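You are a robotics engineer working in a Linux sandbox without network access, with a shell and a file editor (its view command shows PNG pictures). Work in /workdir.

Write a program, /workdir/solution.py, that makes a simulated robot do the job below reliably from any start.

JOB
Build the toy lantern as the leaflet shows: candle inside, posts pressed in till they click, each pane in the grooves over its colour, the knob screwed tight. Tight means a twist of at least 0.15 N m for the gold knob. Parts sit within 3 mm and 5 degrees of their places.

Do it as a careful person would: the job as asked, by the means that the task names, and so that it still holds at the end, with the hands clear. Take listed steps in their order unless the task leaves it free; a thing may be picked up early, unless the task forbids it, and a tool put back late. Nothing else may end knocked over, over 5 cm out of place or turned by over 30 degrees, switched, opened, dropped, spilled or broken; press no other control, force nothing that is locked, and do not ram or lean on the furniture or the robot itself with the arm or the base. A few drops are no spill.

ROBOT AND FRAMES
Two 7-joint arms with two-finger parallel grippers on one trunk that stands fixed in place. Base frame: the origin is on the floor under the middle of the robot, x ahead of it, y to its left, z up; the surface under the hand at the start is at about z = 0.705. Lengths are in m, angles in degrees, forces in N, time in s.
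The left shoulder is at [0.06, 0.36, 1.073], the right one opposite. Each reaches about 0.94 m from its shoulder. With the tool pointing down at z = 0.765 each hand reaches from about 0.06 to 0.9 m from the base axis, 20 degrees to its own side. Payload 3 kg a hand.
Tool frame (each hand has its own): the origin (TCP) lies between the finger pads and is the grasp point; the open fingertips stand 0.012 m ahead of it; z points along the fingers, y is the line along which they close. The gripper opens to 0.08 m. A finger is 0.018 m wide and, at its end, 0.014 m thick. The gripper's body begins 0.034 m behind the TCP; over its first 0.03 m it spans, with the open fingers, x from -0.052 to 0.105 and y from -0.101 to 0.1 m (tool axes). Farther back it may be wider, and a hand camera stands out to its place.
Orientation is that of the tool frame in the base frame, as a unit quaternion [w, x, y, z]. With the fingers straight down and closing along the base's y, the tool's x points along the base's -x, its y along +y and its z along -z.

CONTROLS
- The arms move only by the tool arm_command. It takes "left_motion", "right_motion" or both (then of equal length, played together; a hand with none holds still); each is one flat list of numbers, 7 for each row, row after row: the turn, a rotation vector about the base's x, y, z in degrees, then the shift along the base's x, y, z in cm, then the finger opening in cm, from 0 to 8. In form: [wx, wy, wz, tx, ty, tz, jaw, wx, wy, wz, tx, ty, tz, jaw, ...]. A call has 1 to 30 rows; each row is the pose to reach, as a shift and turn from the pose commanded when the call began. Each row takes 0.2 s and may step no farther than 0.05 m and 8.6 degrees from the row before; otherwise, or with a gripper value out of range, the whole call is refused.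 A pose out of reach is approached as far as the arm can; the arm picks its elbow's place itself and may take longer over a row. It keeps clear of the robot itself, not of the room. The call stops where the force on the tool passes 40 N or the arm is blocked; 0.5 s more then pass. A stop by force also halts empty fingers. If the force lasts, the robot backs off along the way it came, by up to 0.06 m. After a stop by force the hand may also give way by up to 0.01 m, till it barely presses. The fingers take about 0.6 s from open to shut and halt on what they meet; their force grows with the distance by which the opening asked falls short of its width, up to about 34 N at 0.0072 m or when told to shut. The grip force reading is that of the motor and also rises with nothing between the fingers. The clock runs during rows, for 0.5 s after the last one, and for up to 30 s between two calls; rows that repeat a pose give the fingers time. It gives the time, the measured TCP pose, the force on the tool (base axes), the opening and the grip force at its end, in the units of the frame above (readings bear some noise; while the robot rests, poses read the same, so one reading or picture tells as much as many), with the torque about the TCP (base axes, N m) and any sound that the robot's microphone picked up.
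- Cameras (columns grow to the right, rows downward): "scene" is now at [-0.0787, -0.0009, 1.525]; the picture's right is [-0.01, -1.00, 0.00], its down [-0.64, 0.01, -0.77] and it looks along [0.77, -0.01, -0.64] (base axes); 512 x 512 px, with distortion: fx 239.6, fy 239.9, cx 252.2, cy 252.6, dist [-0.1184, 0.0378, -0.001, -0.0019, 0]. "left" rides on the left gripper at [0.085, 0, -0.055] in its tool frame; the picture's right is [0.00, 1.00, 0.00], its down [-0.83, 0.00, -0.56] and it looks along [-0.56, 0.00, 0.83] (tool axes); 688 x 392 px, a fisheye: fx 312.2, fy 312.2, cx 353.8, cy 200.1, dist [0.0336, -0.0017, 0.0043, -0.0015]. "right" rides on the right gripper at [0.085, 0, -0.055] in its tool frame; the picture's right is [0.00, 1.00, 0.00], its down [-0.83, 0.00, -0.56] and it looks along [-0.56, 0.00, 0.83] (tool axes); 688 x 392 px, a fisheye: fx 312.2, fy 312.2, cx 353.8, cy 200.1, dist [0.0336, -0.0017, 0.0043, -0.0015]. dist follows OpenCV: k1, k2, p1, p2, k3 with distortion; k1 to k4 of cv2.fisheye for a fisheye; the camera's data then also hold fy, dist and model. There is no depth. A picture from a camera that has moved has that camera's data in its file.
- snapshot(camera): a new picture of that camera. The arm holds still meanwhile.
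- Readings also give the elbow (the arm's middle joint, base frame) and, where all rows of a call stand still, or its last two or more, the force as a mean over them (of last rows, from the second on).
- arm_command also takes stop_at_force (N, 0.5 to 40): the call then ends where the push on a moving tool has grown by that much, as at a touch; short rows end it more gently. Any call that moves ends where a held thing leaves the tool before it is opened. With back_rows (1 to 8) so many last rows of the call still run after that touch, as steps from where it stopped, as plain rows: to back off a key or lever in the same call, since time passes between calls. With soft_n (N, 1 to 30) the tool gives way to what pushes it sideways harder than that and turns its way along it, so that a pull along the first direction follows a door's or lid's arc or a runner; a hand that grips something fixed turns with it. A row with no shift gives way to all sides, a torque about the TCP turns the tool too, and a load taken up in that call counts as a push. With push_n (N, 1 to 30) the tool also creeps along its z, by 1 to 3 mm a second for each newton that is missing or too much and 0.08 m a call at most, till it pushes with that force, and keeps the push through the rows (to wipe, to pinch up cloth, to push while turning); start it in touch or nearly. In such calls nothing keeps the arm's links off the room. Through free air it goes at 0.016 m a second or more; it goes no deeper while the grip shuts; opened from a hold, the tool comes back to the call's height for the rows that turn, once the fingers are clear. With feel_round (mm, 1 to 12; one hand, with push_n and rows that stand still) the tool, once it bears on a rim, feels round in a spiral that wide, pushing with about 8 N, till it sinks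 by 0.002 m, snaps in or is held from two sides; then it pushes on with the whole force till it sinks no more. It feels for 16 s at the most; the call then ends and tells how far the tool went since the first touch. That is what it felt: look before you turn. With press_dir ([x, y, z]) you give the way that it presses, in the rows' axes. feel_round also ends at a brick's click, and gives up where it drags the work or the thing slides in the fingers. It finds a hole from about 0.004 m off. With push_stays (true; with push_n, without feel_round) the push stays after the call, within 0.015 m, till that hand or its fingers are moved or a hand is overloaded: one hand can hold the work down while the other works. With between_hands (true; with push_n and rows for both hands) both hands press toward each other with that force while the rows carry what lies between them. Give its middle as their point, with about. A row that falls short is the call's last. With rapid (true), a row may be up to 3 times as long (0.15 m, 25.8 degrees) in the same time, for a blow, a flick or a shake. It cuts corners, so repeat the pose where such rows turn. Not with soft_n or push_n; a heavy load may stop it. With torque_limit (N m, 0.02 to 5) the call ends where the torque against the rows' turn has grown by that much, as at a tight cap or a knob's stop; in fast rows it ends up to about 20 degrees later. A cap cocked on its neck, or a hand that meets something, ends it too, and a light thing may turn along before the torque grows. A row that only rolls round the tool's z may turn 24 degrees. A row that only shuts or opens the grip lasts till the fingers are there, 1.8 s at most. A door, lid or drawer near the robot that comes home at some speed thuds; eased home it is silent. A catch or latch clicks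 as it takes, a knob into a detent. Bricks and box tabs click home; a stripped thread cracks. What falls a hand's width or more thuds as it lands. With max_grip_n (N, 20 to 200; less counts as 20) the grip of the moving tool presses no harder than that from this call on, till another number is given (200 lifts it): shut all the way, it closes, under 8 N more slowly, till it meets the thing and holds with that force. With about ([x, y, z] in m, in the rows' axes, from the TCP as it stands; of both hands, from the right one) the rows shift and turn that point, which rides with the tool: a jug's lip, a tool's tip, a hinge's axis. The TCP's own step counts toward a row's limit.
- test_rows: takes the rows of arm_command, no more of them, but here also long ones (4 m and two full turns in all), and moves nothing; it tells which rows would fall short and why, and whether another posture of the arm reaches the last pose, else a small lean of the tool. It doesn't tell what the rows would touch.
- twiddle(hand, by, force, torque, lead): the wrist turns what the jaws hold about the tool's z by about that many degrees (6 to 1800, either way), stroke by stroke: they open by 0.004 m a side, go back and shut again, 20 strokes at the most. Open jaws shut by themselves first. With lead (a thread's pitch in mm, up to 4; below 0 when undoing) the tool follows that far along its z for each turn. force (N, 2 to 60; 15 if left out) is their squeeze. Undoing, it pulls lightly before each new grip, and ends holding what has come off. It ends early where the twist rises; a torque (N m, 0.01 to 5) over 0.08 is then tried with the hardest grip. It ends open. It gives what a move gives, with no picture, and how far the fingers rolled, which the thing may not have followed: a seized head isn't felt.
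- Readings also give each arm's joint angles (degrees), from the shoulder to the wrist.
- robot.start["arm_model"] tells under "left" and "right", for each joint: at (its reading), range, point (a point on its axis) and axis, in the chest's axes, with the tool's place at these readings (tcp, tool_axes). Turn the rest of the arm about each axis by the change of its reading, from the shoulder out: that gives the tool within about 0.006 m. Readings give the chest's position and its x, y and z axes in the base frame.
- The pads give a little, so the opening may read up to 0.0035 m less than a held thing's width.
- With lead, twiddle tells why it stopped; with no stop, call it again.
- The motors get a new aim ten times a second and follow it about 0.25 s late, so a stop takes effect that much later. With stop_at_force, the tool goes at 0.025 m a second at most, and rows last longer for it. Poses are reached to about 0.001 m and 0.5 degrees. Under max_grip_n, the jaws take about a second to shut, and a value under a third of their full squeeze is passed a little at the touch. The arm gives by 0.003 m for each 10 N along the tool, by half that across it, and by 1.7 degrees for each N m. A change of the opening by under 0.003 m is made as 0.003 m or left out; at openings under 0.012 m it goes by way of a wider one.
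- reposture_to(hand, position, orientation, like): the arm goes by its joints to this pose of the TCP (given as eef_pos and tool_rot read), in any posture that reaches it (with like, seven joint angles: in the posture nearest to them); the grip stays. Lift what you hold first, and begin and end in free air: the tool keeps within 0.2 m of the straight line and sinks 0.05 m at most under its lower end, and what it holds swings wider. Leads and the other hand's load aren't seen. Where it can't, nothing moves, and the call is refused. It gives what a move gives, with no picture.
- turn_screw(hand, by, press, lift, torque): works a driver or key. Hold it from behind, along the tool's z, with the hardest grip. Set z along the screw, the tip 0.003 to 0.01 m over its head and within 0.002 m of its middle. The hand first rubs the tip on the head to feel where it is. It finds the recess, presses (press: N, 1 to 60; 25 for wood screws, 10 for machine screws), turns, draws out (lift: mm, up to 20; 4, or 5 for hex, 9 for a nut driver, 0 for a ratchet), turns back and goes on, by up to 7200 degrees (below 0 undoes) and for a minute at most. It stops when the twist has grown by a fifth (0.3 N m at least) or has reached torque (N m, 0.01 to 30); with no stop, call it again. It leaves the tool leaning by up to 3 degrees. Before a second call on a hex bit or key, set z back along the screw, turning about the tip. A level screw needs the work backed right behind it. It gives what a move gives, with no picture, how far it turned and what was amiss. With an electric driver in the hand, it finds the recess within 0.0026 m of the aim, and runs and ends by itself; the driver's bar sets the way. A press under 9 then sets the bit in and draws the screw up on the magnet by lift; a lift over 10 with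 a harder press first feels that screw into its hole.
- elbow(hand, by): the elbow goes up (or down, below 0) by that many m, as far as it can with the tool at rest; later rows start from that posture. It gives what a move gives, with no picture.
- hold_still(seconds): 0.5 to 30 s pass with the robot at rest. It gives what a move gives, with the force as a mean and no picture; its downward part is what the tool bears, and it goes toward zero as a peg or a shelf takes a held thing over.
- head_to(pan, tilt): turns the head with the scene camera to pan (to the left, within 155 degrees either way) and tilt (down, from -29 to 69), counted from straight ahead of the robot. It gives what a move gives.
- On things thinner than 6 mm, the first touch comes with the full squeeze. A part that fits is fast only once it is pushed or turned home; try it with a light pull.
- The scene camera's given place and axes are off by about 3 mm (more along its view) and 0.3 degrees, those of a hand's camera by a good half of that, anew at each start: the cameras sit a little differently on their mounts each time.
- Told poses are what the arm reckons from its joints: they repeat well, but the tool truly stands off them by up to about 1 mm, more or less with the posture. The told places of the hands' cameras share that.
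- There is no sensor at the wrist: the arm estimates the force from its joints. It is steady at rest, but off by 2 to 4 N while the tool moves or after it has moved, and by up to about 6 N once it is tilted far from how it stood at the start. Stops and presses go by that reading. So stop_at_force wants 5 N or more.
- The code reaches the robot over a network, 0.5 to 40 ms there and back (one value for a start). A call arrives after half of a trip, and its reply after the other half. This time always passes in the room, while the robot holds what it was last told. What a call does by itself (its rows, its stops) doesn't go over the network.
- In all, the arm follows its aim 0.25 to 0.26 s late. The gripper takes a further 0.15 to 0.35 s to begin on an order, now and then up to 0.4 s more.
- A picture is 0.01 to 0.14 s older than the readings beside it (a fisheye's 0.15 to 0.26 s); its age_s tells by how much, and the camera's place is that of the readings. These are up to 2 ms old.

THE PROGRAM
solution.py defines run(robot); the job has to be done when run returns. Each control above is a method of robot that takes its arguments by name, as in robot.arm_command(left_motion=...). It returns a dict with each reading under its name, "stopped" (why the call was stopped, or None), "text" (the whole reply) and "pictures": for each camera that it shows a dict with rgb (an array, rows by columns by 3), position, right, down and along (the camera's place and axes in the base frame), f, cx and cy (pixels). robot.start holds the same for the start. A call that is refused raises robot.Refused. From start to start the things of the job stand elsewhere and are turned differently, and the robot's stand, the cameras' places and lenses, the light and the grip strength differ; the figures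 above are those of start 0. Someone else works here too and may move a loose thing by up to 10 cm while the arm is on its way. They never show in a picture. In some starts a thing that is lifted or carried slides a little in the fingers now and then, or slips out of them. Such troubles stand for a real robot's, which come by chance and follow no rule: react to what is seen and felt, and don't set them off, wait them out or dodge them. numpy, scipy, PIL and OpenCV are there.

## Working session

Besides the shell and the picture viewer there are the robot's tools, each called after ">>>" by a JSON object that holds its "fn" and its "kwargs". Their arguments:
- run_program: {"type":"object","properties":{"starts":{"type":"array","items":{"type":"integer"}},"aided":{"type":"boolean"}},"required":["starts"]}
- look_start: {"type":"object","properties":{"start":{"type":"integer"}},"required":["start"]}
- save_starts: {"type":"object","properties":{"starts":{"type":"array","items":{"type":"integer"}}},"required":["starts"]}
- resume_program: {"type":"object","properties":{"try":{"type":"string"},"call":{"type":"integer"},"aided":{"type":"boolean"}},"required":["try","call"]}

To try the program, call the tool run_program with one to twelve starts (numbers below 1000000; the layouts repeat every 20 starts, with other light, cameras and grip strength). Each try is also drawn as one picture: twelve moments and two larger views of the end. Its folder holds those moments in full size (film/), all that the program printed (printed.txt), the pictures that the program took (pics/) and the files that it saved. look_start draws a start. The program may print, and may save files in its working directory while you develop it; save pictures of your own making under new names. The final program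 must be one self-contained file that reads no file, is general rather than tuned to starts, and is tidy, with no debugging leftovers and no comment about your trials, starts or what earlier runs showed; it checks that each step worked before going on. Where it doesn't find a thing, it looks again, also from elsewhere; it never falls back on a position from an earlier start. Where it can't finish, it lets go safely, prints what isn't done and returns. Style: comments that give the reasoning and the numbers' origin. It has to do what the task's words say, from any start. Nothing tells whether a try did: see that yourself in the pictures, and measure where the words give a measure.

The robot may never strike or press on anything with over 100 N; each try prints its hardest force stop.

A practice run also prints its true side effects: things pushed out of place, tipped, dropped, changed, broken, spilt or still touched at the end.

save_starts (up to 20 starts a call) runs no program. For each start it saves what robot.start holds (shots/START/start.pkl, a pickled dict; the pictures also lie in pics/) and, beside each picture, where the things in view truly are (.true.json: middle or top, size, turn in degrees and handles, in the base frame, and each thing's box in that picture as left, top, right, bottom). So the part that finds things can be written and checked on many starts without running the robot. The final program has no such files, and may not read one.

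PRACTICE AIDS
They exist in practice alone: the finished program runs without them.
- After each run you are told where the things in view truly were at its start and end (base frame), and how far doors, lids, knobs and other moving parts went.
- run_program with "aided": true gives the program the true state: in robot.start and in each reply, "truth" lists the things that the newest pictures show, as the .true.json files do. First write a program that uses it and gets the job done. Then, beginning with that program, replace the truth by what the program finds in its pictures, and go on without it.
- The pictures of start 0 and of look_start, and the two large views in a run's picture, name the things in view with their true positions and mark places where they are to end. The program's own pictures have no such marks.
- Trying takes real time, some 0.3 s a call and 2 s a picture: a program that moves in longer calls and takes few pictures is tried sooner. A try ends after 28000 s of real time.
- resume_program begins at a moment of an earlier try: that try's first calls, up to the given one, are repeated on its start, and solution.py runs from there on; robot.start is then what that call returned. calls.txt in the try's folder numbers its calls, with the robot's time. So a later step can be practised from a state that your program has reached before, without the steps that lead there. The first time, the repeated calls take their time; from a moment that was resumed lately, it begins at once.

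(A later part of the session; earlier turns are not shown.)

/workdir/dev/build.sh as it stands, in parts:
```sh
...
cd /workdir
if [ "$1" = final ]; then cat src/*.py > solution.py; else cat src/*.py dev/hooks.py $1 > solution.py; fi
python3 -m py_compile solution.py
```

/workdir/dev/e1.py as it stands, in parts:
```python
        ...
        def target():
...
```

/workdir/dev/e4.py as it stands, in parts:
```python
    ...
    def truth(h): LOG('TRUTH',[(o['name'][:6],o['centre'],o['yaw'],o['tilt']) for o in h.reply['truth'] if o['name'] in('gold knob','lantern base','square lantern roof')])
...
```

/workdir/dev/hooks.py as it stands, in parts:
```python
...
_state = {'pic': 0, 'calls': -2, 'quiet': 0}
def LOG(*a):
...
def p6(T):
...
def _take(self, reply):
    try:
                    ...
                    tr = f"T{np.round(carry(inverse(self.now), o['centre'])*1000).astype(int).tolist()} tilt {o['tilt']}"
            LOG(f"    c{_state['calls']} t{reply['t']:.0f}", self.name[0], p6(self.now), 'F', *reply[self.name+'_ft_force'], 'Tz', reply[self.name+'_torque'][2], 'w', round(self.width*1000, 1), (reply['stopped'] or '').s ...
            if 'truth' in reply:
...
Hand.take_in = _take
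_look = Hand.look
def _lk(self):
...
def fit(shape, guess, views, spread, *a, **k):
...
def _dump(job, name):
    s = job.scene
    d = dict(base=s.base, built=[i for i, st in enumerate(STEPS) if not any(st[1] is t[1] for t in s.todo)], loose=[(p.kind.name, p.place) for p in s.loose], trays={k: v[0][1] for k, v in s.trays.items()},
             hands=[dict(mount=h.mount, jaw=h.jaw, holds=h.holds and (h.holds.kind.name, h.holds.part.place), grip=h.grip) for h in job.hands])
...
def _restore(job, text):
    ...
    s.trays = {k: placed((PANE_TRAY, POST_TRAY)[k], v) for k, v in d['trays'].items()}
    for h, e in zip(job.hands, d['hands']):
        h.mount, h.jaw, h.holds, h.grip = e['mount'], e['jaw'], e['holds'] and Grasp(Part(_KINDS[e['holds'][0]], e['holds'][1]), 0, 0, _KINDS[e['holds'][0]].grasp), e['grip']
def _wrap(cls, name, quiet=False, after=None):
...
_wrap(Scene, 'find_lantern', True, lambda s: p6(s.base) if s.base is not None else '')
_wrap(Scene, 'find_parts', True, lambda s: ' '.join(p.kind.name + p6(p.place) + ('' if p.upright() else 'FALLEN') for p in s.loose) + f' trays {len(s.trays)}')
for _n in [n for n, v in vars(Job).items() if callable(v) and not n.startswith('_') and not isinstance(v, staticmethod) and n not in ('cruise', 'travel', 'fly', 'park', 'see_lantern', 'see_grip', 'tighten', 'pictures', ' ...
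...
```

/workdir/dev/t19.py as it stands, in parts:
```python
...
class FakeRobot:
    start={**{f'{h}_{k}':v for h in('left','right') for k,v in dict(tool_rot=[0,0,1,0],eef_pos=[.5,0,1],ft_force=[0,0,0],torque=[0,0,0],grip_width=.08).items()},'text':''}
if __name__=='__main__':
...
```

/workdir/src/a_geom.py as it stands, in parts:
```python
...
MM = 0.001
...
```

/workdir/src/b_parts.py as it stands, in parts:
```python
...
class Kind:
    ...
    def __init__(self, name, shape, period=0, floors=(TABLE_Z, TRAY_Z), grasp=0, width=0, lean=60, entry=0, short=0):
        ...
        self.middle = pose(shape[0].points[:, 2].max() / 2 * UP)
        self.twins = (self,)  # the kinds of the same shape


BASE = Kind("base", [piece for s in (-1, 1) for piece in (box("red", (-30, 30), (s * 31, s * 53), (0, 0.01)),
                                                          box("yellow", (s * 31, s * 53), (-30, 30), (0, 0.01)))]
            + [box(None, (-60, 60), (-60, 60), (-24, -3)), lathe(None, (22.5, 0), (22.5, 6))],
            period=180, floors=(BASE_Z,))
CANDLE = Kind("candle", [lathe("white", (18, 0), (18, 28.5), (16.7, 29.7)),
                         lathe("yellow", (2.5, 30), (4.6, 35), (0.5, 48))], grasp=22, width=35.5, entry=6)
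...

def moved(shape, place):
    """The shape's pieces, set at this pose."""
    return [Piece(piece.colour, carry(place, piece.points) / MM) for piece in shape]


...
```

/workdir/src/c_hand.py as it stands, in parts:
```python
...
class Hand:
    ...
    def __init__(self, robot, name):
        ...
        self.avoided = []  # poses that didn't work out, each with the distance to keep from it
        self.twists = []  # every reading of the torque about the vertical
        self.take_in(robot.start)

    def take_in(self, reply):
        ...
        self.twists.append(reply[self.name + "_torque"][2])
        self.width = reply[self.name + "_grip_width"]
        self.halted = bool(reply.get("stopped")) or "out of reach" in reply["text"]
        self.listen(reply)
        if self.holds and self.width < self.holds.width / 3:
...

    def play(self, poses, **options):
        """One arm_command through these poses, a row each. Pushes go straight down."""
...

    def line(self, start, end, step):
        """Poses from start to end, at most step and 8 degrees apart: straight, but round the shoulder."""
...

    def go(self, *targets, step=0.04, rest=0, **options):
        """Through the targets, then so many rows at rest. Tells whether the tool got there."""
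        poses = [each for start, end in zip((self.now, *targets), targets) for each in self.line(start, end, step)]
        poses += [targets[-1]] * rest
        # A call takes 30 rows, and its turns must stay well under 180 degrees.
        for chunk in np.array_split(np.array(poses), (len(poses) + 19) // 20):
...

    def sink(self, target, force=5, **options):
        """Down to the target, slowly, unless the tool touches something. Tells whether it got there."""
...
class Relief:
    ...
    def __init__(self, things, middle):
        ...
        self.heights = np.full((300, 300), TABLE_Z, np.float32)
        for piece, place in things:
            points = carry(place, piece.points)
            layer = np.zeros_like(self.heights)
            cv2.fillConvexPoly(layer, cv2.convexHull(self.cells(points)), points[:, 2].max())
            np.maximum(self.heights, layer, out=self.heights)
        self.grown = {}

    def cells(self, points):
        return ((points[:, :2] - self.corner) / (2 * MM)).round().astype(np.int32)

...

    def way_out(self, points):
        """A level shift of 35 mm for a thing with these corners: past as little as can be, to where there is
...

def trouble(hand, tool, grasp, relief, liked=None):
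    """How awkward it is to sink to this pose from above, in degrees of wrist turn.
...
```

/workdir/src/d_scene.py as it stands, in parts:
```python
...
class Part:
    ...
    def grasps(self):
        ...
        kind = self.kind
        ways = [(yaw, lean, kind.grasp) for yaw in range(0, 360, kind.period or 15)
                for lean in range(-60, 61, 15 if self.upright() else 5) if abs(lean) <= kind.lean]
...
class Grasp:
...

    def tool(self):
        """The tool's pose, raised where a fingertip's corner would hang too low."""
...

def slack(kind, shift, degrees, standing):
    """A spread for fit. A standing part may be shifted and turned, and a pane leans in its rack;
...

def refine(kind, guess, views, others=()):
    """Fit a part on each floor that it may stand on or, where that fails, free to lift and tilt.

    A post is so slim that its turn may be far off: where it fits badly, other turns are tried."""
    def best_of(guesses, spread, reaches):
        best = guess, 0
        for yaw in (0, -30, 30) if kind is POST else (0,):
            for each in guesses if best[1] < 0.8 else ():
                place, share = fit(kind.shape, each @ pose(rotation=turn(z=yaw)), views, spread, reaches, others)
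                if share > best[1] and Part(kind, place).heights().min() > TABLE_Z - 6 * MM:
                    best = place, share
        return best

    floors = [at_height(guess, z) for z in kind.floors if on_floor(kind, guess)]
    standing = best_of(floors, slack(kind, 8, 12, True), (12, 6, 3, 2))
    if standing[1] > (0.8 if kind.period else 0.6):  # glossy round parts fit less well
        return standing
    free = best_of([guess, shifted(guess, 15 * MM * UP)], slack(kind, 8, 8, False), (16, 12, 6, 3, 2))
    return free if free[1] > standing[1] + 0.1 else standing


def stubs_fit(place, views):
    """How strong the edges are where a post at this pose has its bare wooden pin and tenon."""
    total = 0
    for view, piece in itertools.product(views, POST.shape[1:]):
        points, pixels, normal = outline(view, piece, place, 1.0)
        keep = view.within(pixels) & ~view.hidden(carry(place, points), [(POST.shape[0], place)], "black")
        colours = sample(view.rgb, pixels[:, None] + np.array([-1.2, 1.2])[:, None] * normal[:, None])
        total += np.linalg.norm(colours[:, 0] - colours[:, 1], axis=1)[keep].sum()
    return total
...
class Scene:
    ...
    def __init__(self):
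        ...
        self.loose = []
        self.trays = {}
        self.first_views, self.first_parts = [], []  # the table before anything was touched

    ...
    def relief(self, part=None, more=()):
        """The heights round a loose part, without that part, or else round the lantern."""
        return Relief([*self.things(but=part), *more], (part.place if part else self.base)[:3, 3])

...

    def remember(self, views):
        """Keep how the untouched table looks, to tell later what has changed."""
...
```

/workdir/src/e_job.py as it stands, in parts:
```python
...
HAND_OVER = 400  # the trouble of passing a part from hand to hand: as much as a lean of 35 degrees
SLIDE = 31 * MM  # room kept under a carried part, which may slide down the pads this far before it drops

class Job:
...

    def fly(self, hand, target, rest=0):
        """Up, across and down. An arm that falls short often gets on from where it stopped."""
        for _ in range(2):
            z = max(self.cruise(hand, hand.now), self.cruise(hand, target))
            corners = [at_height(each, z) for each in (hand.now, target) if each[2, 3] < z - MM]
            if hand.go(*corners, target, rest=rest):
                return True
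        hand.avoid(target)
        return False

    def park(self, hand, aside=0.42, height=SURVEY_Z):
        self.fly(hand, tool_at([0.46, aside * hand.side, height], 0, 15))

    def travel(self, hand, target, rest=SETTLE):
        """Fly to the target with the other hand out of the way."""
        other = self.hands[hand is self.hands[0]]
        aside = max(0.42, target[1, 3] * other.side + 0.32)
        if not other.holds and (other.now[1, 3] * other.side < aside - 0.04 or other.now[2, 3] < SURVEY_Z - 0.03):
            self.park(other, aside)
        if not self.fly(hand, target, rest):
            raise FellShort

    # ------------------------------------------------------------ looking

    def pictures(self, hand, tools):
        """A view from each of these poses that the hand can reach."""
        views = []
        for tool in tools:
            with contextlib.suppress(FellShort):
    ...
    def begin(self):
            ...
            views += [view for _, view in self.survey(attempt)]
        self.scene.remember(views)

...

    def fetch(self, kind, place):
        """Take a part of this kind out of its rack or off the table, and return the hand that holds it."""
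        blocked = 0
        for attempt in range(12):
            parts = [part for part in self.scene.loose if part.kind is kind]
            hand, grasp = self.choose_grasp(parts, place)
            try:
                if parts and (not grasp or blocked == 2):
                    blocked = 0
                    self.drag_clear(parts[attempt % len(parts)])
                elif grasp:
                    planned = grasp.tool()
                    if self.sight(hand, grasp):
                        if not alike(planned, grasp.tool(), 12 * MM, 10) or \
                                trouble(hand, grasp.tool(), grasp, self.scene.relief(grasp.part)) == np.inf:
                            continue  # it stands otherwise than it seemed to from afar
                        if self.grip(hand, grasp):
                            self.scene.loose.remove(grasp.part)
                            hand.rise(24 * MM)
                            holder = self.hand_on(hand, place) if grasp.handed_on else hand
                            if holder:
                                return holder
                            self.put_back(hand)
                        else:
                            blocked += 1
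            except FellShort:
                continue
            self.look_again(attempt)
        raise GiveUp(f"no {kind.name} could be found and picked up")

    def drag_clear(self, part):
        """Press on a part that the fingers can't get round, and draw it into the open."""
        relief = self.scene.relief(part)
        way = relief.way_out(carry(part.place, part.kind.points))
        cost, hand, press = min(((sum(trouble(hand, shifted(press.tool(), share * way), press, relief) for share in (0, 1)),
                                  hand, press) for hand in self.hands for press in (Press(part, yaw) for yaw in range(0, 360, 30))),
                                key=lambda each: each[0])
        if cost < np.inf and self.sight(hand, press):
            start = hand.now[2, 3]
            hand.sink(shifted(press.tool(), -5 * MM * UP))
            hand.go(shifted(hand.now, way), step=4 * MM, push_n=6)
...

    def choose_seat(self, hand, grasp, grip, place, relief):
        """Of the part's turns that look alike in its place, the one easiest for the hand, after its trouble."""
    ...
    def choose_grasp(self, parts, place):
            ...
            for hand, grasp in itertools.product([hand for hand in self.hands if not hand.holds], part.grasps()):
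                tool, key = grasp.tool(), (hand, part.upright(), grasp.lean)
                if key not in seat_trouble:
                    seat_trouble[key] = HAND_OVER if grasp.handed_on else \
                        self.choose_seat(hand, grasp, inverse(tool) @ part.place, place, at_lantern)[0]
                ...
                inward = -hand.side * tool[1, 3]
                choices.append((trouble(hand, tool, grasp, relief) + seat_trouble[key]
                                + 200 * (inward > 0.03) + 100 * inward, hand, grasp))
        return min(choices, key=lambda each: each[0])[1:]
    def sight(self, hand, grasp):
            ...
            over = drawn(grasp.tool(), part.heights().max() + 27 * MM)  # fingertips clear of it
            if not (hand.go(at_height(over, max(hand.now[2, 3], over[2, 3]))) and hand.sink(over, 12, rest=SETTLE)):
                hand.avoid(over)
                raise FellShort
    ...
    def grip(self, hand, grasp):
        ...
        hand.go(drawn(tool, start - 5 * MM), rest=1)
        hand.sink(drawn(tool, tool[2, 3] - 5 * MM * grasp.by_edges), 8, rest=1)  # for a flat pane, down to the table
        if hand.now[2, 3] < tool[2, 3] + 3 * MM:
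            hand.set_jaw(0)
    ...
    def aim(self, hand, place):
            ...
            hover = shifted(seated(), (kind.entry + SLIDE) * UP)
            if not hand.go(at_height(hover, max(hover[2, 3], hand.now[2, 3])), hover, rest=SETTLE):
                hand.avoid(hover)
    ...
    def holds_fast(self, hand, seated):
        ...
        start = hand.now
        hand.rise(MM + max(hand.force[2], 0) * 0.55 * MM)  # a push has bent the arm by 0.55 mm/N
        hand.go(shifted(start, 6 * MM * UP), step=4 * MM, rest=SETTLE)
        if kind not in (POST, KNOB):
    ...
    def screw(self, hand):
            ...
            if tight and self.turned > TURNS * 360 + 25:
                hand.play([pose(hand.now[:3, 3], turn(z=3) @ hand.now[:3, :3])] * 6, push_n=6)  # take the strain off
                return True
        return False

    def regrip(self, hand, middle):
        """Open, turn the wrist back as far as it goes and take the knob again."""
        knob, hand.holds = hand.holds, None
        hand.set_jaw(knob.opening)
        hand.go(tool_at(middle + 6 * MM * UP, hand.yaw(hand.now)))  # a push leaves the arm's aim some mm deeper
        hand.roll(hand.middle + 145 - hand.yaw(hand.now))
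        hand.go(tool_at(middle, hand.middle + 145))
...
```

```bash
cd /workdir && python3 - <<'E'
import re
def sub(path, old, new, count=1):
    s=open(path).read()
    assert s.count(old)>=1, (path, old)
    assert count!=1 or s.count(old)==1, (path, old, s.count(old))
    open(path,'w').write(s.replace(old,new))
B,C,D,J='src/b_parts.py','src/c_hand.py','src/d_scene.py','src/e_job.py'

# ---- leaflet
sub(B,'''

def moved(shape, place):''','''# The leaflet, 420 mm wide, leans back on its stand by 22 degrees; from the middle of its lower edge.
LEAFLET = [Piece("white", [(x + 0.4 * z, y, z) for x in (0, 2) for y in (-210, 210) for z in (0, 265)])]


def moved(shape, place):''')
sub(D,'''        self.trays = {}
''','''        self.trays, self.leaflet = {}, []
''')
sub(D,'''return Relief([*self.things(but=part), *more],''','''return Relief([*self.things(but=part), *self.leaflet, *more],''')
sub(D,'''    def remember(self, views):''','''    def find_leaflet(self, views):
        """Look for the leaflet behind the posts, so that the hands can keep clear of it."""
        guesses = [pose([part.place[0, 3] + x, part.place[1, 3], TABLE_Z]) for part in self.racked_posts() for x in (0.12, 0.16)]
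        place, share = max((fit(LEAFLET, guess, views, (40, 40, 0, 0, 0, 10), (30, 20, 12, 6, 3)) for guess in guesses),
                           key=lambda each: each[1], default=(None, 0))
        self.leaflet = placed(LEAFLET, place) if share > 0.4 else []

    def remember(self, views):''')
sub(J,'''        self.scene.remember(views)''','''        self.scene.find_leaflet(views)
        self.scene.remember(views)''')

# ---- relief with sloping tops, open ways
s=open(C).read()
a=s.index("        for piece, place in things:\n            points = carry(place, piece.points)"); b=s.index("        self.grown = {}")
s=s[:a]+'''        for piece, place in things:
            points = carry(place, piece.points)
            covered = cv2.fillConvexPoly(np.zeros((300, 300), np.uint8), cv2.convexHull(self.cells(points)), 1)
            rows, columns = np.nonzero(covered)
            faces = piece.faces @ inverse(place)
            faces = faces[faces[:, 2] > 0.2]  # those that look upward; steeper ones count as walls
            tops = -((np.column_stack([columns, rows]) * 2 * MM + self.corner) @ faces[:, :2].T + faces[:, 3]) / faces[:, 2]
            self.heights[rows, columns] = np.maximum(self.heights[rows, columns], tops.min(axis=1, initial=points[:, 2].max()))
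'''+s[b:]
a=s.index("    def way_out(self, points):"); b=s.index("def trouble(")
s=s[:a]+'''    def open_ways(self, points):
        """The level shifts, up to 0.12 m, on which these points meet nothing that they don't touch already."""
        points = points[~self.touched(points, 0)]
        for yaw in range(0, 360, 15):
            for length in range(3, 121, 3):
                way = length * MM * turn(z=yaw)[:, 0]
                if self.touched(points + way, 0).any():
                    break
                if length in (15, 30, 54, 84, 120):
                    yield way


'''+s[b:]
open(C,'w').write(s)

# ---- arm: test before flying, reposture
sub(C,'''        self.twists = []  # every reading of the torque about the vertical
''','''        self.twists = []  # every reading of the torque about the vertical
        self.usual = list(robot.start[name + "_joint angles"])  # elbow up
''')
sub(C,'''        self.width = reply[self.name + "_grip_width"]
''','''        self.width = reply[self.name + "_grip_width"]
        self.elbow = np.array(reply[self.name + "_elbow"])
''')
s=open(C).read()
a=s.index("    def play(self, poses, **options):"); b=s.index("    def line(self")
s=s[:a]+'''    def motion(self, poses):
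        """These poses as the rows of a call. A turn runs on past 180 degrees without a jump."""
        rows, last = [], np.zeros(3)
        for each in poses:
            short = turn_of(each[:3, :3] @ self.now[:3, :3].T)
            last = min(short, short - 360 * unit(short), key=lambda way: np.linalg.norm(way - last))
            rows += [*last, *(100 * (each[:3, 3] - self.now[:3, 3])), 100 * self.jaw]
        return {self.name + "_motion": [round(float(value), 4) for value in rows]}

    def play(self, poses, **options):
        """One arm_command through these poses, a row each. Pushes go straight down."""
        if "push_n" in options and tilt_of(self.now) < 178:
            options["press_dir"] = [0, 0, -1]
        self.take_in(self.robot.arm_command(**self.motion(poses), **options))

'''+s[b:]
open(C,'w').write(s)
sub(C,'''    def go(self, *targets, step=0.04, rest=0, **options):
        """Through the targets, then so many rows at rest. Tells whether the tool got there."""
        poses = [each for start, end in zip((self.now, *targets), targets) for each in self.line(start, end, step)]
        poses += [targets[-1]] * rest
''','''    def path(self, targets, step=0.04):
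        return [each for start, end in zip((self.now, *targets), targets) for each in self.line(start, end, step)]

    def reaches(self, *targets):
        """Whether the arm can go through the targets, asked without moving; else the last one is avoided."""
        poses = self.path(targets)
        poses = poses[::-((len(poses) + 29) // 30)][::-1]  # a test takes 30 rows too, but longer ones
        if "fall short" in self.robot.test_rows(**self.motion(poses))["text"]:
            self.avoid(targets[-1])
            return False
        return True

    def reposture(self, tool):
        """By the joints to this pose in free air, with the elbow up."""
        x, y, z, w = Rotation.from_matrix(tool[:3, :3]).as_quat()
        with contextlib.suppress(self.robot.Refused):
            self.take_in(self.robot.reposture_to(hand=self.name, position=tool[:3, 3].tolist(),
                                                 orientation=[w, x, y, z], like=self.usual))

    def go(self, *targets, step=0.04, rest=0, **options):
        """Through the targets, then so many rows at rest. Tells whether the tool got there."""
        poses = self.path(targets, step) + [targets[-1]] * rest
''')
sub(C,'''    def sink(self, target''','''    def unload(self):
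        """Take back a push, which leaves the arm's aim 0.55 mm deeper for each newton."""
        self.rise(MM + max(self.force[2], 0) * 0.55 * MM)

    def sink(self, target''')

s=open(J).read()
a=s.index("    def fly(self"); b=s.index("    # ------------------------------------------------------------ looking")
s=s[:a]+'''    def fly(self, hand, target, rest=0):
        """Up, across and down, if the arm can. Tells whether it got there."""
        z = max(self.cruise(hand, hand.now), self.cruise(hand, target))
        corners = [at_height(each, z) for each in (hand.now, target) if each[2, 3] < z - MM]
        return hand.reaches(*corners, target) and hand.go(*corners, target, rest=rest)

    def park(self, hand, aside=0.42, height=SURVEY_Z):
        """Take the hand to its own side. An arm that is stuck, or whose elbow has sagged, goes by its joints."""
        spot = tool_at([0.46, aside * hand.side, height], 0, 15)
        if not self.fly(hand, spot) or hand.elbow[2] < LOW_ELBOW:
            hand.go(at_height(hand.now, height))
            hand.reposture(spot)
        return alike(hand.now, spot, 0.02)

    def travel(self, hand, target, rest=SETTLE):
        """Fly to the target with the other hand out of the way."""
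        other = self.hands[hand is self.hands[0]]
        aside = max(0.42, target[1, 3] * other.side + 0.32)
        clear = other.holds or (other.now[1, 3] * other.side > aside - 0.04 and other.now[2, 3] > SURVEY_Z - 0.03)
        if not clear and not self.park(other, aside):
            raise FellShort
        if hand.elbow[2] > LOW_ELBOW and self.fly(hand, target, rest):
            return
        if not (self.park(hand) and self.fly(hand, target, rest)):  # the way may be open from there
            hand.avoid(target)
            raise FellShort

'''+s[b:]
open(J,'w').write(s)
sub(C,'''        """Whether the arm can go through the targets, asked without moving; else the last one is avoided."""''','''        """Whether the arm can go through the targets, asked without moving."""''')
sub(C,'''        if "fall short" in self.robot.test_rows(**self.motion(poses))["text"]:
            self.avoid(targets[-1])
            return False
        return True
''','''        return "fall short" not in self.robot.test_rows(**self.motion(poses))["text"]
''')
sub(J,'''SLIDE = 31''','''LOW_ELBOW = 1.10  # at about shoulder height the elbow has swung far out, and goes on to sink to the table
SLIDE = 31''')
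sub(J,'''            if not (hand.go(at_height(over, max(hand.now[2, 3], over[2, 3]))) and hand.sink(over, 12, rest=SETTLE)):
                hand.avoid(over)''','''            above = at_height(over, max(hand.now[2, 3], over[2, 3]))
            if not (hand.reaches(above, over, grasp.tool()) and hand.go(above) and hand.sink(over, 12, rest=SETTLE)):
                hand.avoid(over)''')
sub(J,'''            if not hand.go(at_height(hover, max(hover[2, 3], hand.now[2, 3])), hover, rest=SETTLE):''',
'''            above = at_height(hover, max(hover[2, 3], hand.now[2, 3]))
            if not (hand.reaches(above, seated()) and hand.go(above, hover, rest=SETTLE)):''')

# ---- knob release
sub(J,'''        hand.rise(MM + max(hand.force[2], 0) * 0.55 * MM)  # a push has bent the arm by 0.55 mm/N
''','''        hand.unload()
''')
sub(J,'''push_n=6)  # take the strain off
''','''push_n=6)  # take the strain off
                hand.unload()  # fingertips that bear on the round roof would drag it along as they open
''')
sub(J,'''        knob, hand.holds = hand.holds, None
        hand.set_jaw(knob.opening)
        hand.go(tool_at(middle + 6 * MM * UP, hand.yaw(hand.now)))  # a push leaves the arm's aim some mm deeper
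''','''        hand.unload()
        knob, hand.holds = hand.holds, None
        hand.set_jaw(knob.opening)
        hand.go(tool_at(middle + 3 * MM * UP, hand.yaw(hand.now)))
''')

# ---- grasps
s=open(D).read()
a=s.index("        ways = [(yaw, lean, kind.grasp)"); b=s.index("    def tool(self):")
s=s[:a]+'''        heights = (kind.grasp, 27 * MM) if kind is CANDLE else (kind.grasp,)  # the fingertips over a rim or its ring
        ways = [(yaw, lean, height) for yaw in range(0, 360, kind.period or 15) for height in heights
                for lean in range(-60, 61, 15 if self.upright() else 5) if abs(lean) <= kind.lean]
        if kind in (POST, *PANES):
            across = [(yaw, -lean, height * MM) for yaw in range(0, 360, 90) for lean in (90, 105, 75)
                      for height in (36, 26, 44, 16) if lean > 80 or height < 30]  # out of the other hand's way
            if kind is POST:
                ways += across + [(*way, True) for way in across if way[1] == -90]
            else:
                ways += across + [(yaw, 180 + lean, kind.top - height) for yaw, lean, height in across]
        return [grasp for grasp in (Grasp(self, *way) for way in ways) if tilt_of(self.place @ grasp.on_part) > 130]


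class Grasp:
    """A way of holding a part: the tool's turn about the part's axis, its lean against that axis
    (degrees), and the TCP's height on it. A shallow one has only the fingertips on a lying post."""

    def __init__(self, part, yaw, lean, height, shallow=False):
        self.part, self.kind, self.lean, self.height, self.shallow = part, part.kind, lean, height, shallow
        self.handed_on = abs(lean) > 60
        self.by_edges = part.kind in PANES and yaw % 180 == 90
        self.width = 73 * MM if self.by_edges else part.kind.width
        self.opening = min(self.width + (18 if part.upright() else 10) * MM, 0.08)
        short = 0  # of the part's axis
        if shallow:
            short = 17 * MM  # 4 mm down its side, which is 2 mm over a tray's rim
        elif self.handed_on and part.kind in PANES and not self.by_edges:
            short = 19 * MM  # so that the pane's edge clears the gripper
        elif abs(lean) >= 45 and part.upright():
            short = 4 * MM  # only a part that touches a wall is taken so steeply
        self.on_part = tool_at(height * UP + turn(z=yaw)[:, 0] * np.sign(lean) * short, yaw, lean)

'''+s[b:]
open(D,'w').write(s)
sub(J,'''(hand, part.upright(), grasp.lean)''','''(hand, part.upright(), grasp.lean, grasp.height)''')
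sub(J,'''seat_trouble[key] = HAND_OVER if''','''seat_trouble[key] = HAND_OVER if''')
sub(J,'''                choices.append((trouble(hand, tool, grasp, relief) + seat_trouble[key]
''','''                choices.append((trouble(hand, tool, grasp, relief) + seat_trouble[key] + HAND_OVER * grasp.shallow
''')
sub(J,'''        hand.sink(drawn(tool, tool[2, 3] - 5 * MM * grasp.by_edges), 8, rest=1)  # for a flat pane, down to the table
''','''        # With little to take hold of, the fingers go on till they touch the table or a rim.
        hand.sink(drawn(tool, tool[2, 3] - 5 * MM * (grasp.by_edges or grasp.shallow)), 8, rest=1)
''')

# ---- lying fits
sub(D,'''def slack(kind, shift, degrees, standing):''','''def laid_flat(kind, place):
    """The poses near this one at which the part lies flat on the table or in a tray, its y axis up."""
    along = unit(place[:3, 2] * [1, 1, 0])
    middle = pose((place @ kind.middle)[:3, 3], np.column_stack([np.cross(UP, along), UP, along]))
    return [at_height(middle, z + kind.points[:, 1].max()) @ inverse(kind.middle) for z in (TABLE_Z, TRAY_Z)]


def slack(kind, shift, degrees, standing):''')
s=open(D).read()
a=s.index("def refine("); b=s.index("def stubs_fit(")
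s=s[:a]+'''def refine(kind, guess, views, others=()):
    """Fit a part on each floor that it may stand or lie on or, where that fails, free to lift and tilt.

    A post is so slim that its turn may be far off: where it fits badly, other turns are tried.
    One that lies rests on a side."""
    lying = tilt_of(guess) > 60

    def best_of(guesses, spread, reaches):
        best = guess, 0
        for yaw in (0, -30, 30) if kind is POST and not lying else (0,):
            for each in guesses if best[1] < 0.8 else ():
                place, share = fit(kind.shape, each @ pose(rotation=turn(z=yaw)), views, spread, reaches, others)
                if share > best[1] and Part(kind, place).heights().min() > TABLE_Z - 6 * MM:
                    best = place, share
        return best

    if lying:
        resting = best_of(laid_flat(kind, guess), (8, 0.5, 8, 0, 8, 0), (12, 6, 3, 2))
    else:
        resting = best_of([at_height(guess, z) for z in kind.floors if on_floor(kind, guess)],
                          slack(kind, 8, 12, True), (12, 6, 3, 2))
    if resting[1] > (0.8 if kind.period else 0.6):  # glossy round parts fit less well
        return resting
    spread = (8, 8, 8, 8, 8, 1) if kind is POST and lying else slack(kind, 8, 8, False)
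    free = best_of([guess, shifted(guess, 15 * MM * UP)], spread, (16, 12, 6, 3, 2))
    return free if free[1] > resting[1] + 0.1 else resting


'''+s[b:]
open(D,'w').write(s)

# ---- drag
sub(B,'''        self.twins = (self,)  # the kinds of the same shape
''','''        self.twins = (self,)  # the kinds of the same shape

    def cloud(self):
        """Points throughout its first piece."""
        piece = self.shape[0]
        points = np.random.default_rng(0).uniform(piece.points.min(axis=0), piece.points.max(axis=0), (1000, 3))
        return points[piece.distance(points) < 0]
''')
s=open(J).read()
a=s.index("    def fetch(self"); b=s.index("    def choose_seat(")
s=s[:a]+'''    def fetch(self, kind, place):
        """Take a part of this kind out of its rack or off the table, and return the hand that holds it."""
        misses = 0
        for attempt in range(12):
            parts = [part for part in self.scene.loose if part.kind is kind]
            hand, grasp = self.choose_grasp(parts, place)
            planned = grasp and grasp.tool()
            with contextlib.suppress(FellShort):  # the next choice avoids that pose
                if parts and (not grasp or misses == 2):
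                    misses = 0
                    self.drag_clear(parts[attempt % len(parts)], place)
                elif grasp and self.sight(hand, grasp):
                    if not alike(planned, grasp.tool(), 12 * MM, 10) or \\
                            trouble(hand, grasp.tool(), grasp, self.scene.relief(grasp.part)) == np.inf:
                        continue  # it stands otherwise than it seemed to from afar
                    if not self.grip(hand, grasp):
                        misses += 1
                    elif holder := self.lift(hand, place):
                        return holder
                self.look_again(attempt)
        raise GiveUp(f"no {kind.name} could be found and picked up")

    def lift(self, hand, place):
        """Raise the part just gripped. Returns the hand that then holds it upright, or None if it was put back."""
        self.scene.loose.remove(hand.holds.part)
        hand.rise(24 * MM)
        holder = self.hand_on(hand, place) if hand.holds.handed_on else hand
        if not holder:
            self.put_back(hand)
        return holder

    def drag_clear(self, part, place):
        """Press on a part that the fingers can't get round, and draw it to where they can."""
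        scene = self.scene
        relief = scene.relief(part)
        presses = [Press(part, yaw) for yaw in range(0, 360, 30)]
        cost, hand, press = min(((trouble(hand, press.tool(), press, relief), hand, press)
                                 for hand in self.hands for press in presses), key=lambda each: each[0])
        if cost == np.inf or not self.sight(hand, press):
            return
        scene.loose.remove(part)
        points = np.concatenate([carry(part.place, part.kind.cloud()) + 3 * MM * UP, carry(press.tool(), hand_points(0, 0))])
        # Between the trays' corners there is surely table; beyond them may be its edge, or the toys.
        spot = press.tool()[:2, 3]
        known = np.array([spot, *(corner[:2] for piece, at in sum(scene.trays.values(), []) for corner in carry(at, piece.points))])
        ends = [Part(part.kind, shifted(part.place, way)) for way in relief.open_ways(points)
                if np.all((known.min(axis=0) - MM < spot + way[:2]) & (spot + way[:2] < known.max(axis=0) + MM))]
        if ends:
            _, grasp = self.choose_grasp(ends, place)
            end, start = grasp.part if grasp else ends[len(ends) // 2], hand.now[2, 3]
            hand.sink(shifted(press.tool(), -5 * MM * UP))
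            hand.play([hand.now] * 3, push_n=7)
            hand.go(shifted(hand.now, (end.place - part.place)[:3, 3]), step=4 * MM, push_n=7)
            hand.go(at_height(hand.now, start), step=8 * MM)

'''+s[b:]
open(J,'w').write(s)

# hooks
H='dev/hooks.py'
sub(H,"extra or '', tr)","extra or '', tr, 'E', round(reply[self.name+'_elbow'][2]*100), 'J', *[round(x) for x in reply[self.name+'_joint angles']])")
sub(H,'''_look = Hand.look''','''_reaches = Hand.reaches
def _rc(self, *t):
    test = self.robot.test_rows; box_ = []
    class R:
        Refused = self.robot.Refused
        def test_rows(_, **k): box_.append(test(**k)); return box_[0]
    robot, self.robot = self.robot, R()
    try: r = _reaches(self, *t)
    finally: self.robot = robot
    _state['calls'] += TESTS_COUNT
    if not r: LOG('   NOREACH', self.name, p6(t[-1]), box_[0]['text'][:230])
    return r
TESTS_COUNT = 0
Hand.reaches = _rc
_rp = Hand.reposture
def _rp2(self, t): LOG('   REPOSTURE', self.name); return _rp(self, t)
Hand.reposture = _rp2
_look = Hand.look''')
sub(H,"trays={k: v[0][1] for k, v in s.trays.items()},","trays={k: v[0][1] for k, v in s.trays.items()}, leaflet=[p for _, p in s.leaflet],")
sub(H,"    for h, e in zip(job.hands, d['hands']):","    s.leaflet = [(LEAFLET[0], p) for p in d.get('leaflet', [])]\n    for h, e in zip(job.hands, d['hands']):")
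sub(H,"_wrap(Scene, 'find_parts'","_wrap(Scene, 'find_leaflet', True, lambda s: p6(s.leaflet[0][1]) if s.leaflet else 'NONE')\n_wrap(Scene, 'find_parts'")
E
sed -i "s/ft_force=\[0,0,0\],torque=\[0,0,0\],grip_width=.08)/ft_force=[0,0,0],torque=[0,0,0],grip_width=.08,elbow=[0,0,1.3],**{'joint angles':[0]*7})/" dev/t19.py dev/t26.py dev/t27.py 2>/dev/null
dev/build.sh dev/none.py; cat dev/t26.py | head -40
cat > dev/t28.py <<'E'
# leaflet finder offline
exec(open('/workdir/dev/vis.py').read())
import time
for d in [d for a in sys.argv[1:] for d in sorted(glob.glob(f'/workdir/runs/{a}*'))]:
    V=list(runviews(d,range(1,9)).values())
    T=[(n,np.array(ce),y) for l in open(d+'/truth.txt') for c,t in [json.loads(l)] if c<20 for n,ce,y,tl in t if ce]
    sc=Scene(); posts={tuple(np.round(c,2)):c for n,c,y in T if n=='lantern post'}
    sc.loose=[Part(POST,pose([*c[:2],RACK_Z])) for c in posts.values()]
    t0=time.time(); sc.find_leaflet(V)
    c,y=[(c,y) for n,c,y in T if n=='lantern leaflet'][0]
    print(d[-8:],len(posts),round(time.time()-t0,1),p6(inverse(pose([*c[:2],TABLE_Z],turn(z=y+90))@pose([-.0965,0,0]))@sc.leaflet[0][1]) if sc.leaflet else None)
E
python3 dev/t28.py 028 029 031
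```

```text
# planning over all 20 layouts from truth: grasp chosen for each step
exec(open('/workdir/dev/t19.py').read().split("if __name__")[0])
for n in map(int,sys.argv[1:]):
    T={}
    for f in glob.glob(f'/workdir/shots/{n}/**/*.true.json',recursive=True):
        J=json.load(open(f)); J=J if isinstance(J,list) else J.get('things',J.get('truth'))
        for o in J:
            if 'centre' in o: T[(o['name'],tuple(o['centre']))]=o
    sc=Scene(); job=Job(FakeRobot); job.scene=sc
    inv={v:KINDS[k] for k,v in TN.items()}
    for o in T.values():
        if o['name']=='lantern base': sc.base=pose([*o['centre'][:2],BASE_Z],turn(z=o['yaw']))
        if o['name'] in inv:
            k=inv[o['name']]; z=min(k.floors,key=lambda z:abs(z+(k.points[:,2].max()+k.points[:,2].min())/2-o['centre'][2]))
            sc.loose.append(Part(k,pose([*o['centre'][:2],z],turn(z=o['yaw']))))
    for al,ks,sh in ((0,PANES,PANE_TRAY),(1,(POST,),POST_TRAY)):
        sc.trays[al]=placed(sh,row_pose([p.place for p in sc.loose if p.kind in ks],al))
    out=[]
    while sc.todo:
        k,pl=sc.next_step(); h,g=job.choose_grasp([p for p in sc.loose if p.kind is k],pl)
        if not g: out.append(k.name+':NONE'); sc.loose.remove([p for p in sc.loose if p.kind is k][0])
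        else:
            r=sc.relief(g.part).room(carry(g.tool(),hand_points(g.width,g.opening))); cost,seat_=job.choose_seat(h,g,inverse(g.tool())@g.part.place,pl,sc.relief())
            if r<10 or g.lean or cost>400: out.append(f'{k.name}:{h.name[0]} room {r} lean {g.lean} z {g.on_part[2,3]*1000:.0f} seat {cost:.0f}')
            sc.loose.remove(g.part)
        sc.add(k,pl)
    print(n,' | '.join(out),flush=True)
start301 4 0.7 [ 1.95 -3.69  0.    0.    0.    0.45]
start302 4 0.8 [1.39 1.03 0.   0.   0.   0.27]
start304 4 0.9 [ 4.63 -3.87  0.    0.    0.    0.21]
start306 4 0.8 [ 1.22 -1.22  0.    0.    0.   -0.02]
start307 4 0.8 [ 1.8   1.3   0.    0.    0.   -0.43]
start309 4 0.9 [ 1.08 -2.49  0.    0.    0.    0.39]
start311 4 0.8 [3.07 2.85 0.   0.   0.   0.02]
start312 4 0.7 [ 3.35 -0.75  0.    0.    0.   -0.05]
start313 4 0.7 [ 0.26 -1.34  0.    0.    0.   -0.2 ]
start314 4 0.9 [ 3.21 -0.64  0.    0.    0.    0.48]
start320 4 0.8 [ 0.37  0.9   0.    0.    0.   -0.23]
start323 4 0.9 [-0.85  0.01  0.    0.    0.   -0.18]
start325 4 0.9 [-1.62  0.04  0.    0.    0.   -0.35]
start328 4 0.8 [ 2.89 -0.37  0.    0.    0.   -0.51]
start330 4 0.8 [ 0.31 -1.91  0.    0.    0.    0.22]
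start335 4 0.8 None
start336 4 0.9 [ 2.09 -1.54  0.    0.    0.    0.13]
start337 4 0.8 [ 2.11 -3.75  0.    0.    0.    0.11]
start338 4 0.7 [0.53 1.39 0.   0.   0.   0.03]Traceback (most recent call last):
  File "/workdir/dev/t28.py", line 10, in <module>
    c,y=[(c,y) for n,c,y in T if n=='lantern leaflet'][0]
        ~~~~~~~~~~~~~~~~~~~~~~~~~~~~~~~~~~~~~~~~~~~~~~^^^
IndexError: list index out of range
```

```bash
cd /workdir && python3 - <<'E'
s=open('src/d_scene.py').read()
old=s[s.index("        guesses = [pose([part.place[0, 3] + x"):s.index("        place, share = max((fit(LEAFLET")]
s=s.replace(old,'''        guesses = [pose([part.place[0, 3] + 0.14, part.place[1, 3], TABLE_Z], turn(z=yaw))
                   for part in self.racked_posts() for yaw in (-10, 0, 10)]
''')
open('src/d_scene.py','w').write(s)
s=open('dev/t28.py').read()
s=s.replace("c,y=[(c,y) for n,c,y in T if n=='lantern leaflet'][0]","c,y=([(c,y) for n,c,y in T if n=='lantern leaflet']+[(np.zeros(3),0)])[0]")
s+="    if sc.leaflet: pickle.dump(sc.leaflet[0][1],open(f'/workdir/shots/{int(d.split(\"start\")[1])%20}/leaflet.pkl','wb'))\n"
open('dev/t28.py','w').write(s)
s=open('dev/t26.py').read()
s=s.replace("    out=[]\n","    out=[]; sc.leaflet=placed(LEAFLET,pickle.load(open(f'/workdir/shots/{n}/leaflet.pkl','rb'))) if 'noleaf' not in os.environ else []\n")
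s=s.replace("            if r<10 or","            if 'all' in os.environ: out.append(f'{h.name[0]}{h.yaw(g.tool()):.0f}/{h.yaw(sc.base@seat_@inverse(g.part.place)@g.tool()):.0f}')\n            elif r<10 or")
open('dev/t26.py','w').write(s)
E
python3 dev/t28.py 029_start335 029_start339 031 027 | cut -c1-80 ; python3 dev/t28.py 028 029 >/dev/null; ls shots/*/leaflet.pkl | wc -l; (all=1 python3 dev/t26.py $(seq 0 19) > /tmp/p1.txt &  all=1 noleaf=1 python3 dev/t26.py $(seq 0 19) > /tmp/p0.txt; wait); diff /tmp/p0.txt /tmp/p1.txt; python3 dev/t26.py $(seq 0 19)
```

```text
start335 4 1.2 None
start339 4 0.9 [ 239.52 -868.97    0.      0.      0.    -83.42]
start240 4 1.1 [ 2.06  1.99  0.    0.    0.   -0.17]
start243 4 1.1 [ 1.89  1.07  0.    0.    0.   -0.07]
start246 4 1.0 [ 2.05 -2.07  0.    0.    0.   -0.1 ]
start249 4 1.2 [ 1.46 -0.77  0.    0.    0.    0.38]
start252 4 0.9 [ 2.2  -3.25  0.    0.    0.    0.06]
start257 4 1.1 [-0.6  -2.62  0.    0.    0.    0.14]
start220 4 1.1 [ 1.94 -1.64  0.    0.    0.   -0.27]
start222 4 1.3 [ 2.47 -1.07  0.    0.    0.    0.11]
start225 4 1.3 [-0.45 -0.78  0.    0.    0.   -0.18]
start228 4 1.1 [ 1.84 -1.29  0.    0.    0.   -0.23]
19
9c9
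< 8 l-31/-31 | l-90/-61 | l-90/-61 | l-90/-61 | l0/-61 | r90/29 | r90/29 | r90/-61 | r90/-61 | r0/29 | r29/29 | r30/29 | l-82/-1
---
> 8 l-31/-31 | l-90/-61 | l-90/29 | l-90/-61 | l0/-61 | r90/29 | r90/29 | r90/-61 | r90/-61 | r0/29 | r29/29 | r30/29 | l-82/-1
16,20d15
< 15 r20/25 | l-86/-35 | l-86/-35 | l-86/-35 | l4/-35 | r90/-35 | r90/-35 | r90/55 | r90/55 | r0/55 | l-22/-20 | r30/25 | l-20/40
< 16 l-31/-20 | l-90/10 | l-90/10 | l-90/10 | l0/10 | r90/100 | r90/100 | r90/10 | r90/10 | r0/10 | l0/-20 | r28/25 | l-13/40
< 17 l19/-27 | l-93/-57 | l-93/-57 | l-93/-57 | l-3/-57 | r87/-57 | r87/-57 | r87/33 | r87/33 | r-3/33 | bead:NONE | r26/18 | l-2/48
< 18 l-32/-30 | r90/15 | l-90/15 | l-90/15 | l0/15 | r90/105 | r90/105 | r90/15 | r90/15 | r0/15 | r27/30 | r18/30 | l1/0
< 19 r23/22 | l-90/7 | r90/97 | l-90/7 | l0/7 | r89/7 | r89/7 | r89/97 | r89/97 | r-1/7 | l-30/-23 | r29/22 | r1/187
0 
1 post:r room 16 lean -15 z 82 seat 203 | post:l room 16 lean -30 z 82 seat 347
2 
3 square roof:r room 16 lean 15 z 70 seat 181 | bead:l room 16 lean -15 z 16 seat 321 | knob:l room 6 lean 15 z 14 seat 321
4 
5 
6 
7 bead:l room 6 lean 0 z 16 seat 163
8 
9 bead:l room 2 lean 15 z 16 seat 324
10 knob:l room 6 lean 0 z 14 seat 163
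11 bead:l room 2 lean 0 z 16 seat 161
12 post:l room 16 lean 15 z 82 seat 333 | bead:r room 16 lean -30 z 16 seat 508 | knob:l room 2 lean 0 z 14 seat 167
13 post:l room 16 lean -15 z 82 seat 161 | post:l room 16 lean -15 z 82 seat 161
14 bead:l room 2 lean 0 z 16 seat 162Traceback (most recent call last):
  File "/workdir/dev/t26.py", line 18, in <module>
    out=[]; sc.leaflet=placed(LEAFLET,pickle.load(open(f'/workdir/shots/{n}/leaflet.pkl','rb'))) if 'noleaf' not in os.environ else []
                                                  ~~~~^^^^^^^^^^^^^^^^^^^^^^^^^^^^^^^^^^^^^^^^
FileNotFoundError: [Errno 2] No such file or directory: '/workdir/shots/15/leaflet.pkl'
Traceback (most recent call last):
  File "/workdir/dev/t26.py", line 18, in <module>
    out=[]; sc.leaflet=placed(LEAFLET,pickle.load(open(f'/workdir/shots/{n}/leaflet.pkl','rb'))) if 'noleaf' not in os.environ else []
                                                  ~~~~^^^^^^^^^^^^^^^^^^^^^^^^^^^^^^^^^^^^^^^^
FileNotFoundError: [Errno 2] No such file or directory: '/workdir/shots/15/leaflet.pkl'
```

```bash
cd /workdir && cat > /tmp/t.py <<'E'
exec(open('/workdir/dev/vis.py').read())
V=list(runviews('/workdir/runs/029_start335',range(1,9)).values())
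P=pose([.799,.087,TABLE_Z],turn(z=-10))@pose([-.0965,0,0])
print(fit(LEAFLET,P,V,(40,40,0,0,0,10),(30,20,12,6,3))[1],[round(fit(LEAFLET,P,[v],(4,4,0,0,0,1),(6,3))[1],2) for v in V])
ims=[]
for i in (1,4,5,6): ims+=[overlay(V[i],[(LEAFLET,P)],0.9,False),cv2.resize(np.dstack([V[i].mask('white')*255]*3).astype(np.uint8)[::-1,::-1],None,fx=.9,fy=.9)]
save('/tmp/m.png',ims,2)
E
python3 /tmp/t.py
```

```text
0.39112050739957716 [np.float64(0.63), np.float64(0.6), np.float64(0.43), np.float64(0.85), np.float64(1.0), np.float64(0.65), np.float64(0.72), np.float64(0.88)]
```

View /tmp/m.png

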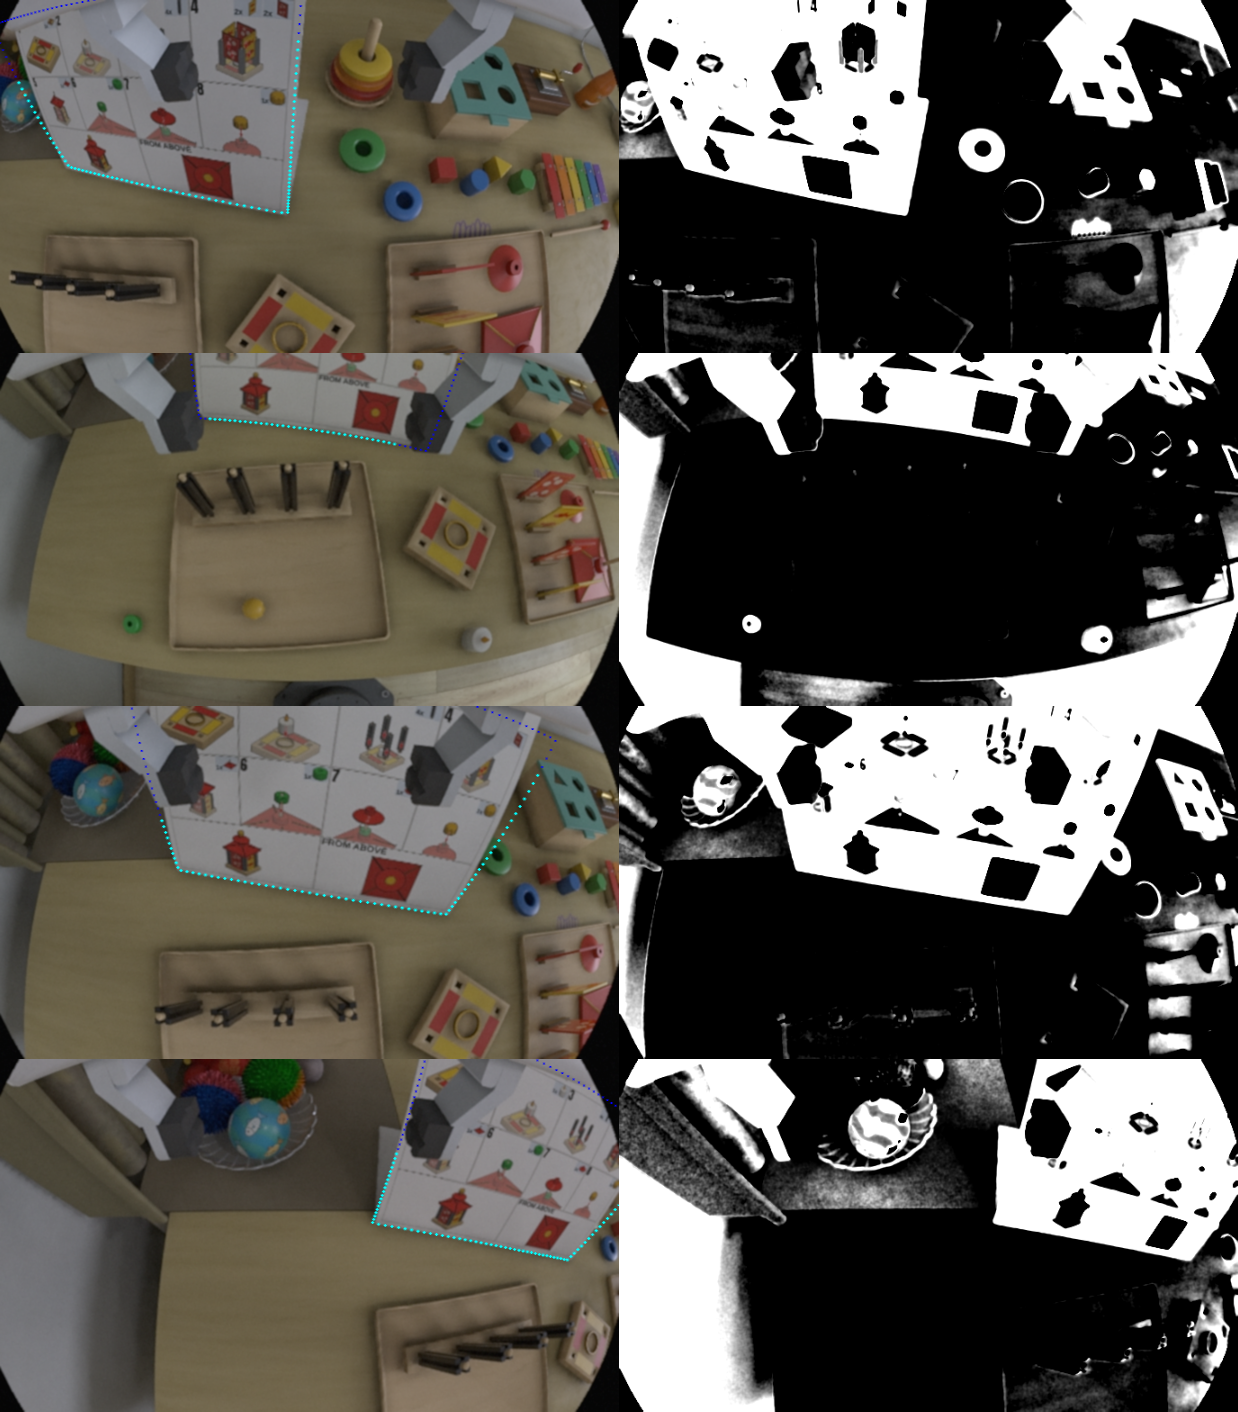

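```bash
cd /workdir && cat > /tmp/t.py <<'E'
exec(open('/workdir/dev/vis.py').read())
for r in (323,329,335,336,328):
    try: d=glob.glob(f'/workdir/runs/029_start{r}')[0]
    except IndexError: continue
    V=list(runviews(d,range(1,9)).values()); M={json.loads(l)[1]:json.loads(l)[3] for l in open(d+'/views.txt')}
    [v.set_mount(np.array(M['right' if i<4 else 'left'])) for i,v in enumerate(V)]
    P=pose([.799,.087,TABLE_Z],turn(z=-10))@pose([-.0965,0,0]) if r==335 else pickle.load(open(f'/workdir/shots/{r%20}/leaflet.pkl','rb'))
    Q,s=fit(LEAFLET,P,V,(10,10,0,0,5,3)); print(p6(inverse(P)@Q),s)
E
python3 /tmp/t.py
```

```text
[ 1.06  1.22  0.   -0.    6.81  0.06] 0.6899563318777293
[ 0.95 -0.14  0.   -0.01  5.68  0.12] 0.5708245243128964
[ 0.46  2.45  0.   -0.01  6.63  0.09] 0.6680244399185336
[-0.41  0.91  0.   -0.    6.32  0.07] 0.7472035794183445
```

```bash
cd /workdir && (python3 dev/t19.py 031_start252 2 031_start252 3 031_start252 4 031_start252 5 031_start252 7 031_start252 8 031_start249 1 031_start257 1 > /tmp/o1.txt 2>&1 & python3 dev/t19.py 031_start243 1 031_start243 3 031_start243 4 031_start243 8 031_start246 1 031_start246 3 031_start246 4 031_start240 1 > /tmp/o2.txt 2>&1; wait); cat /tmp/o1.txt /tmp/o2.txt | cut -c1-200
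```

```text
Still running in the background as job /tmp/bash_jobs.1000/21bbbd31b722 (pid 8559).
```

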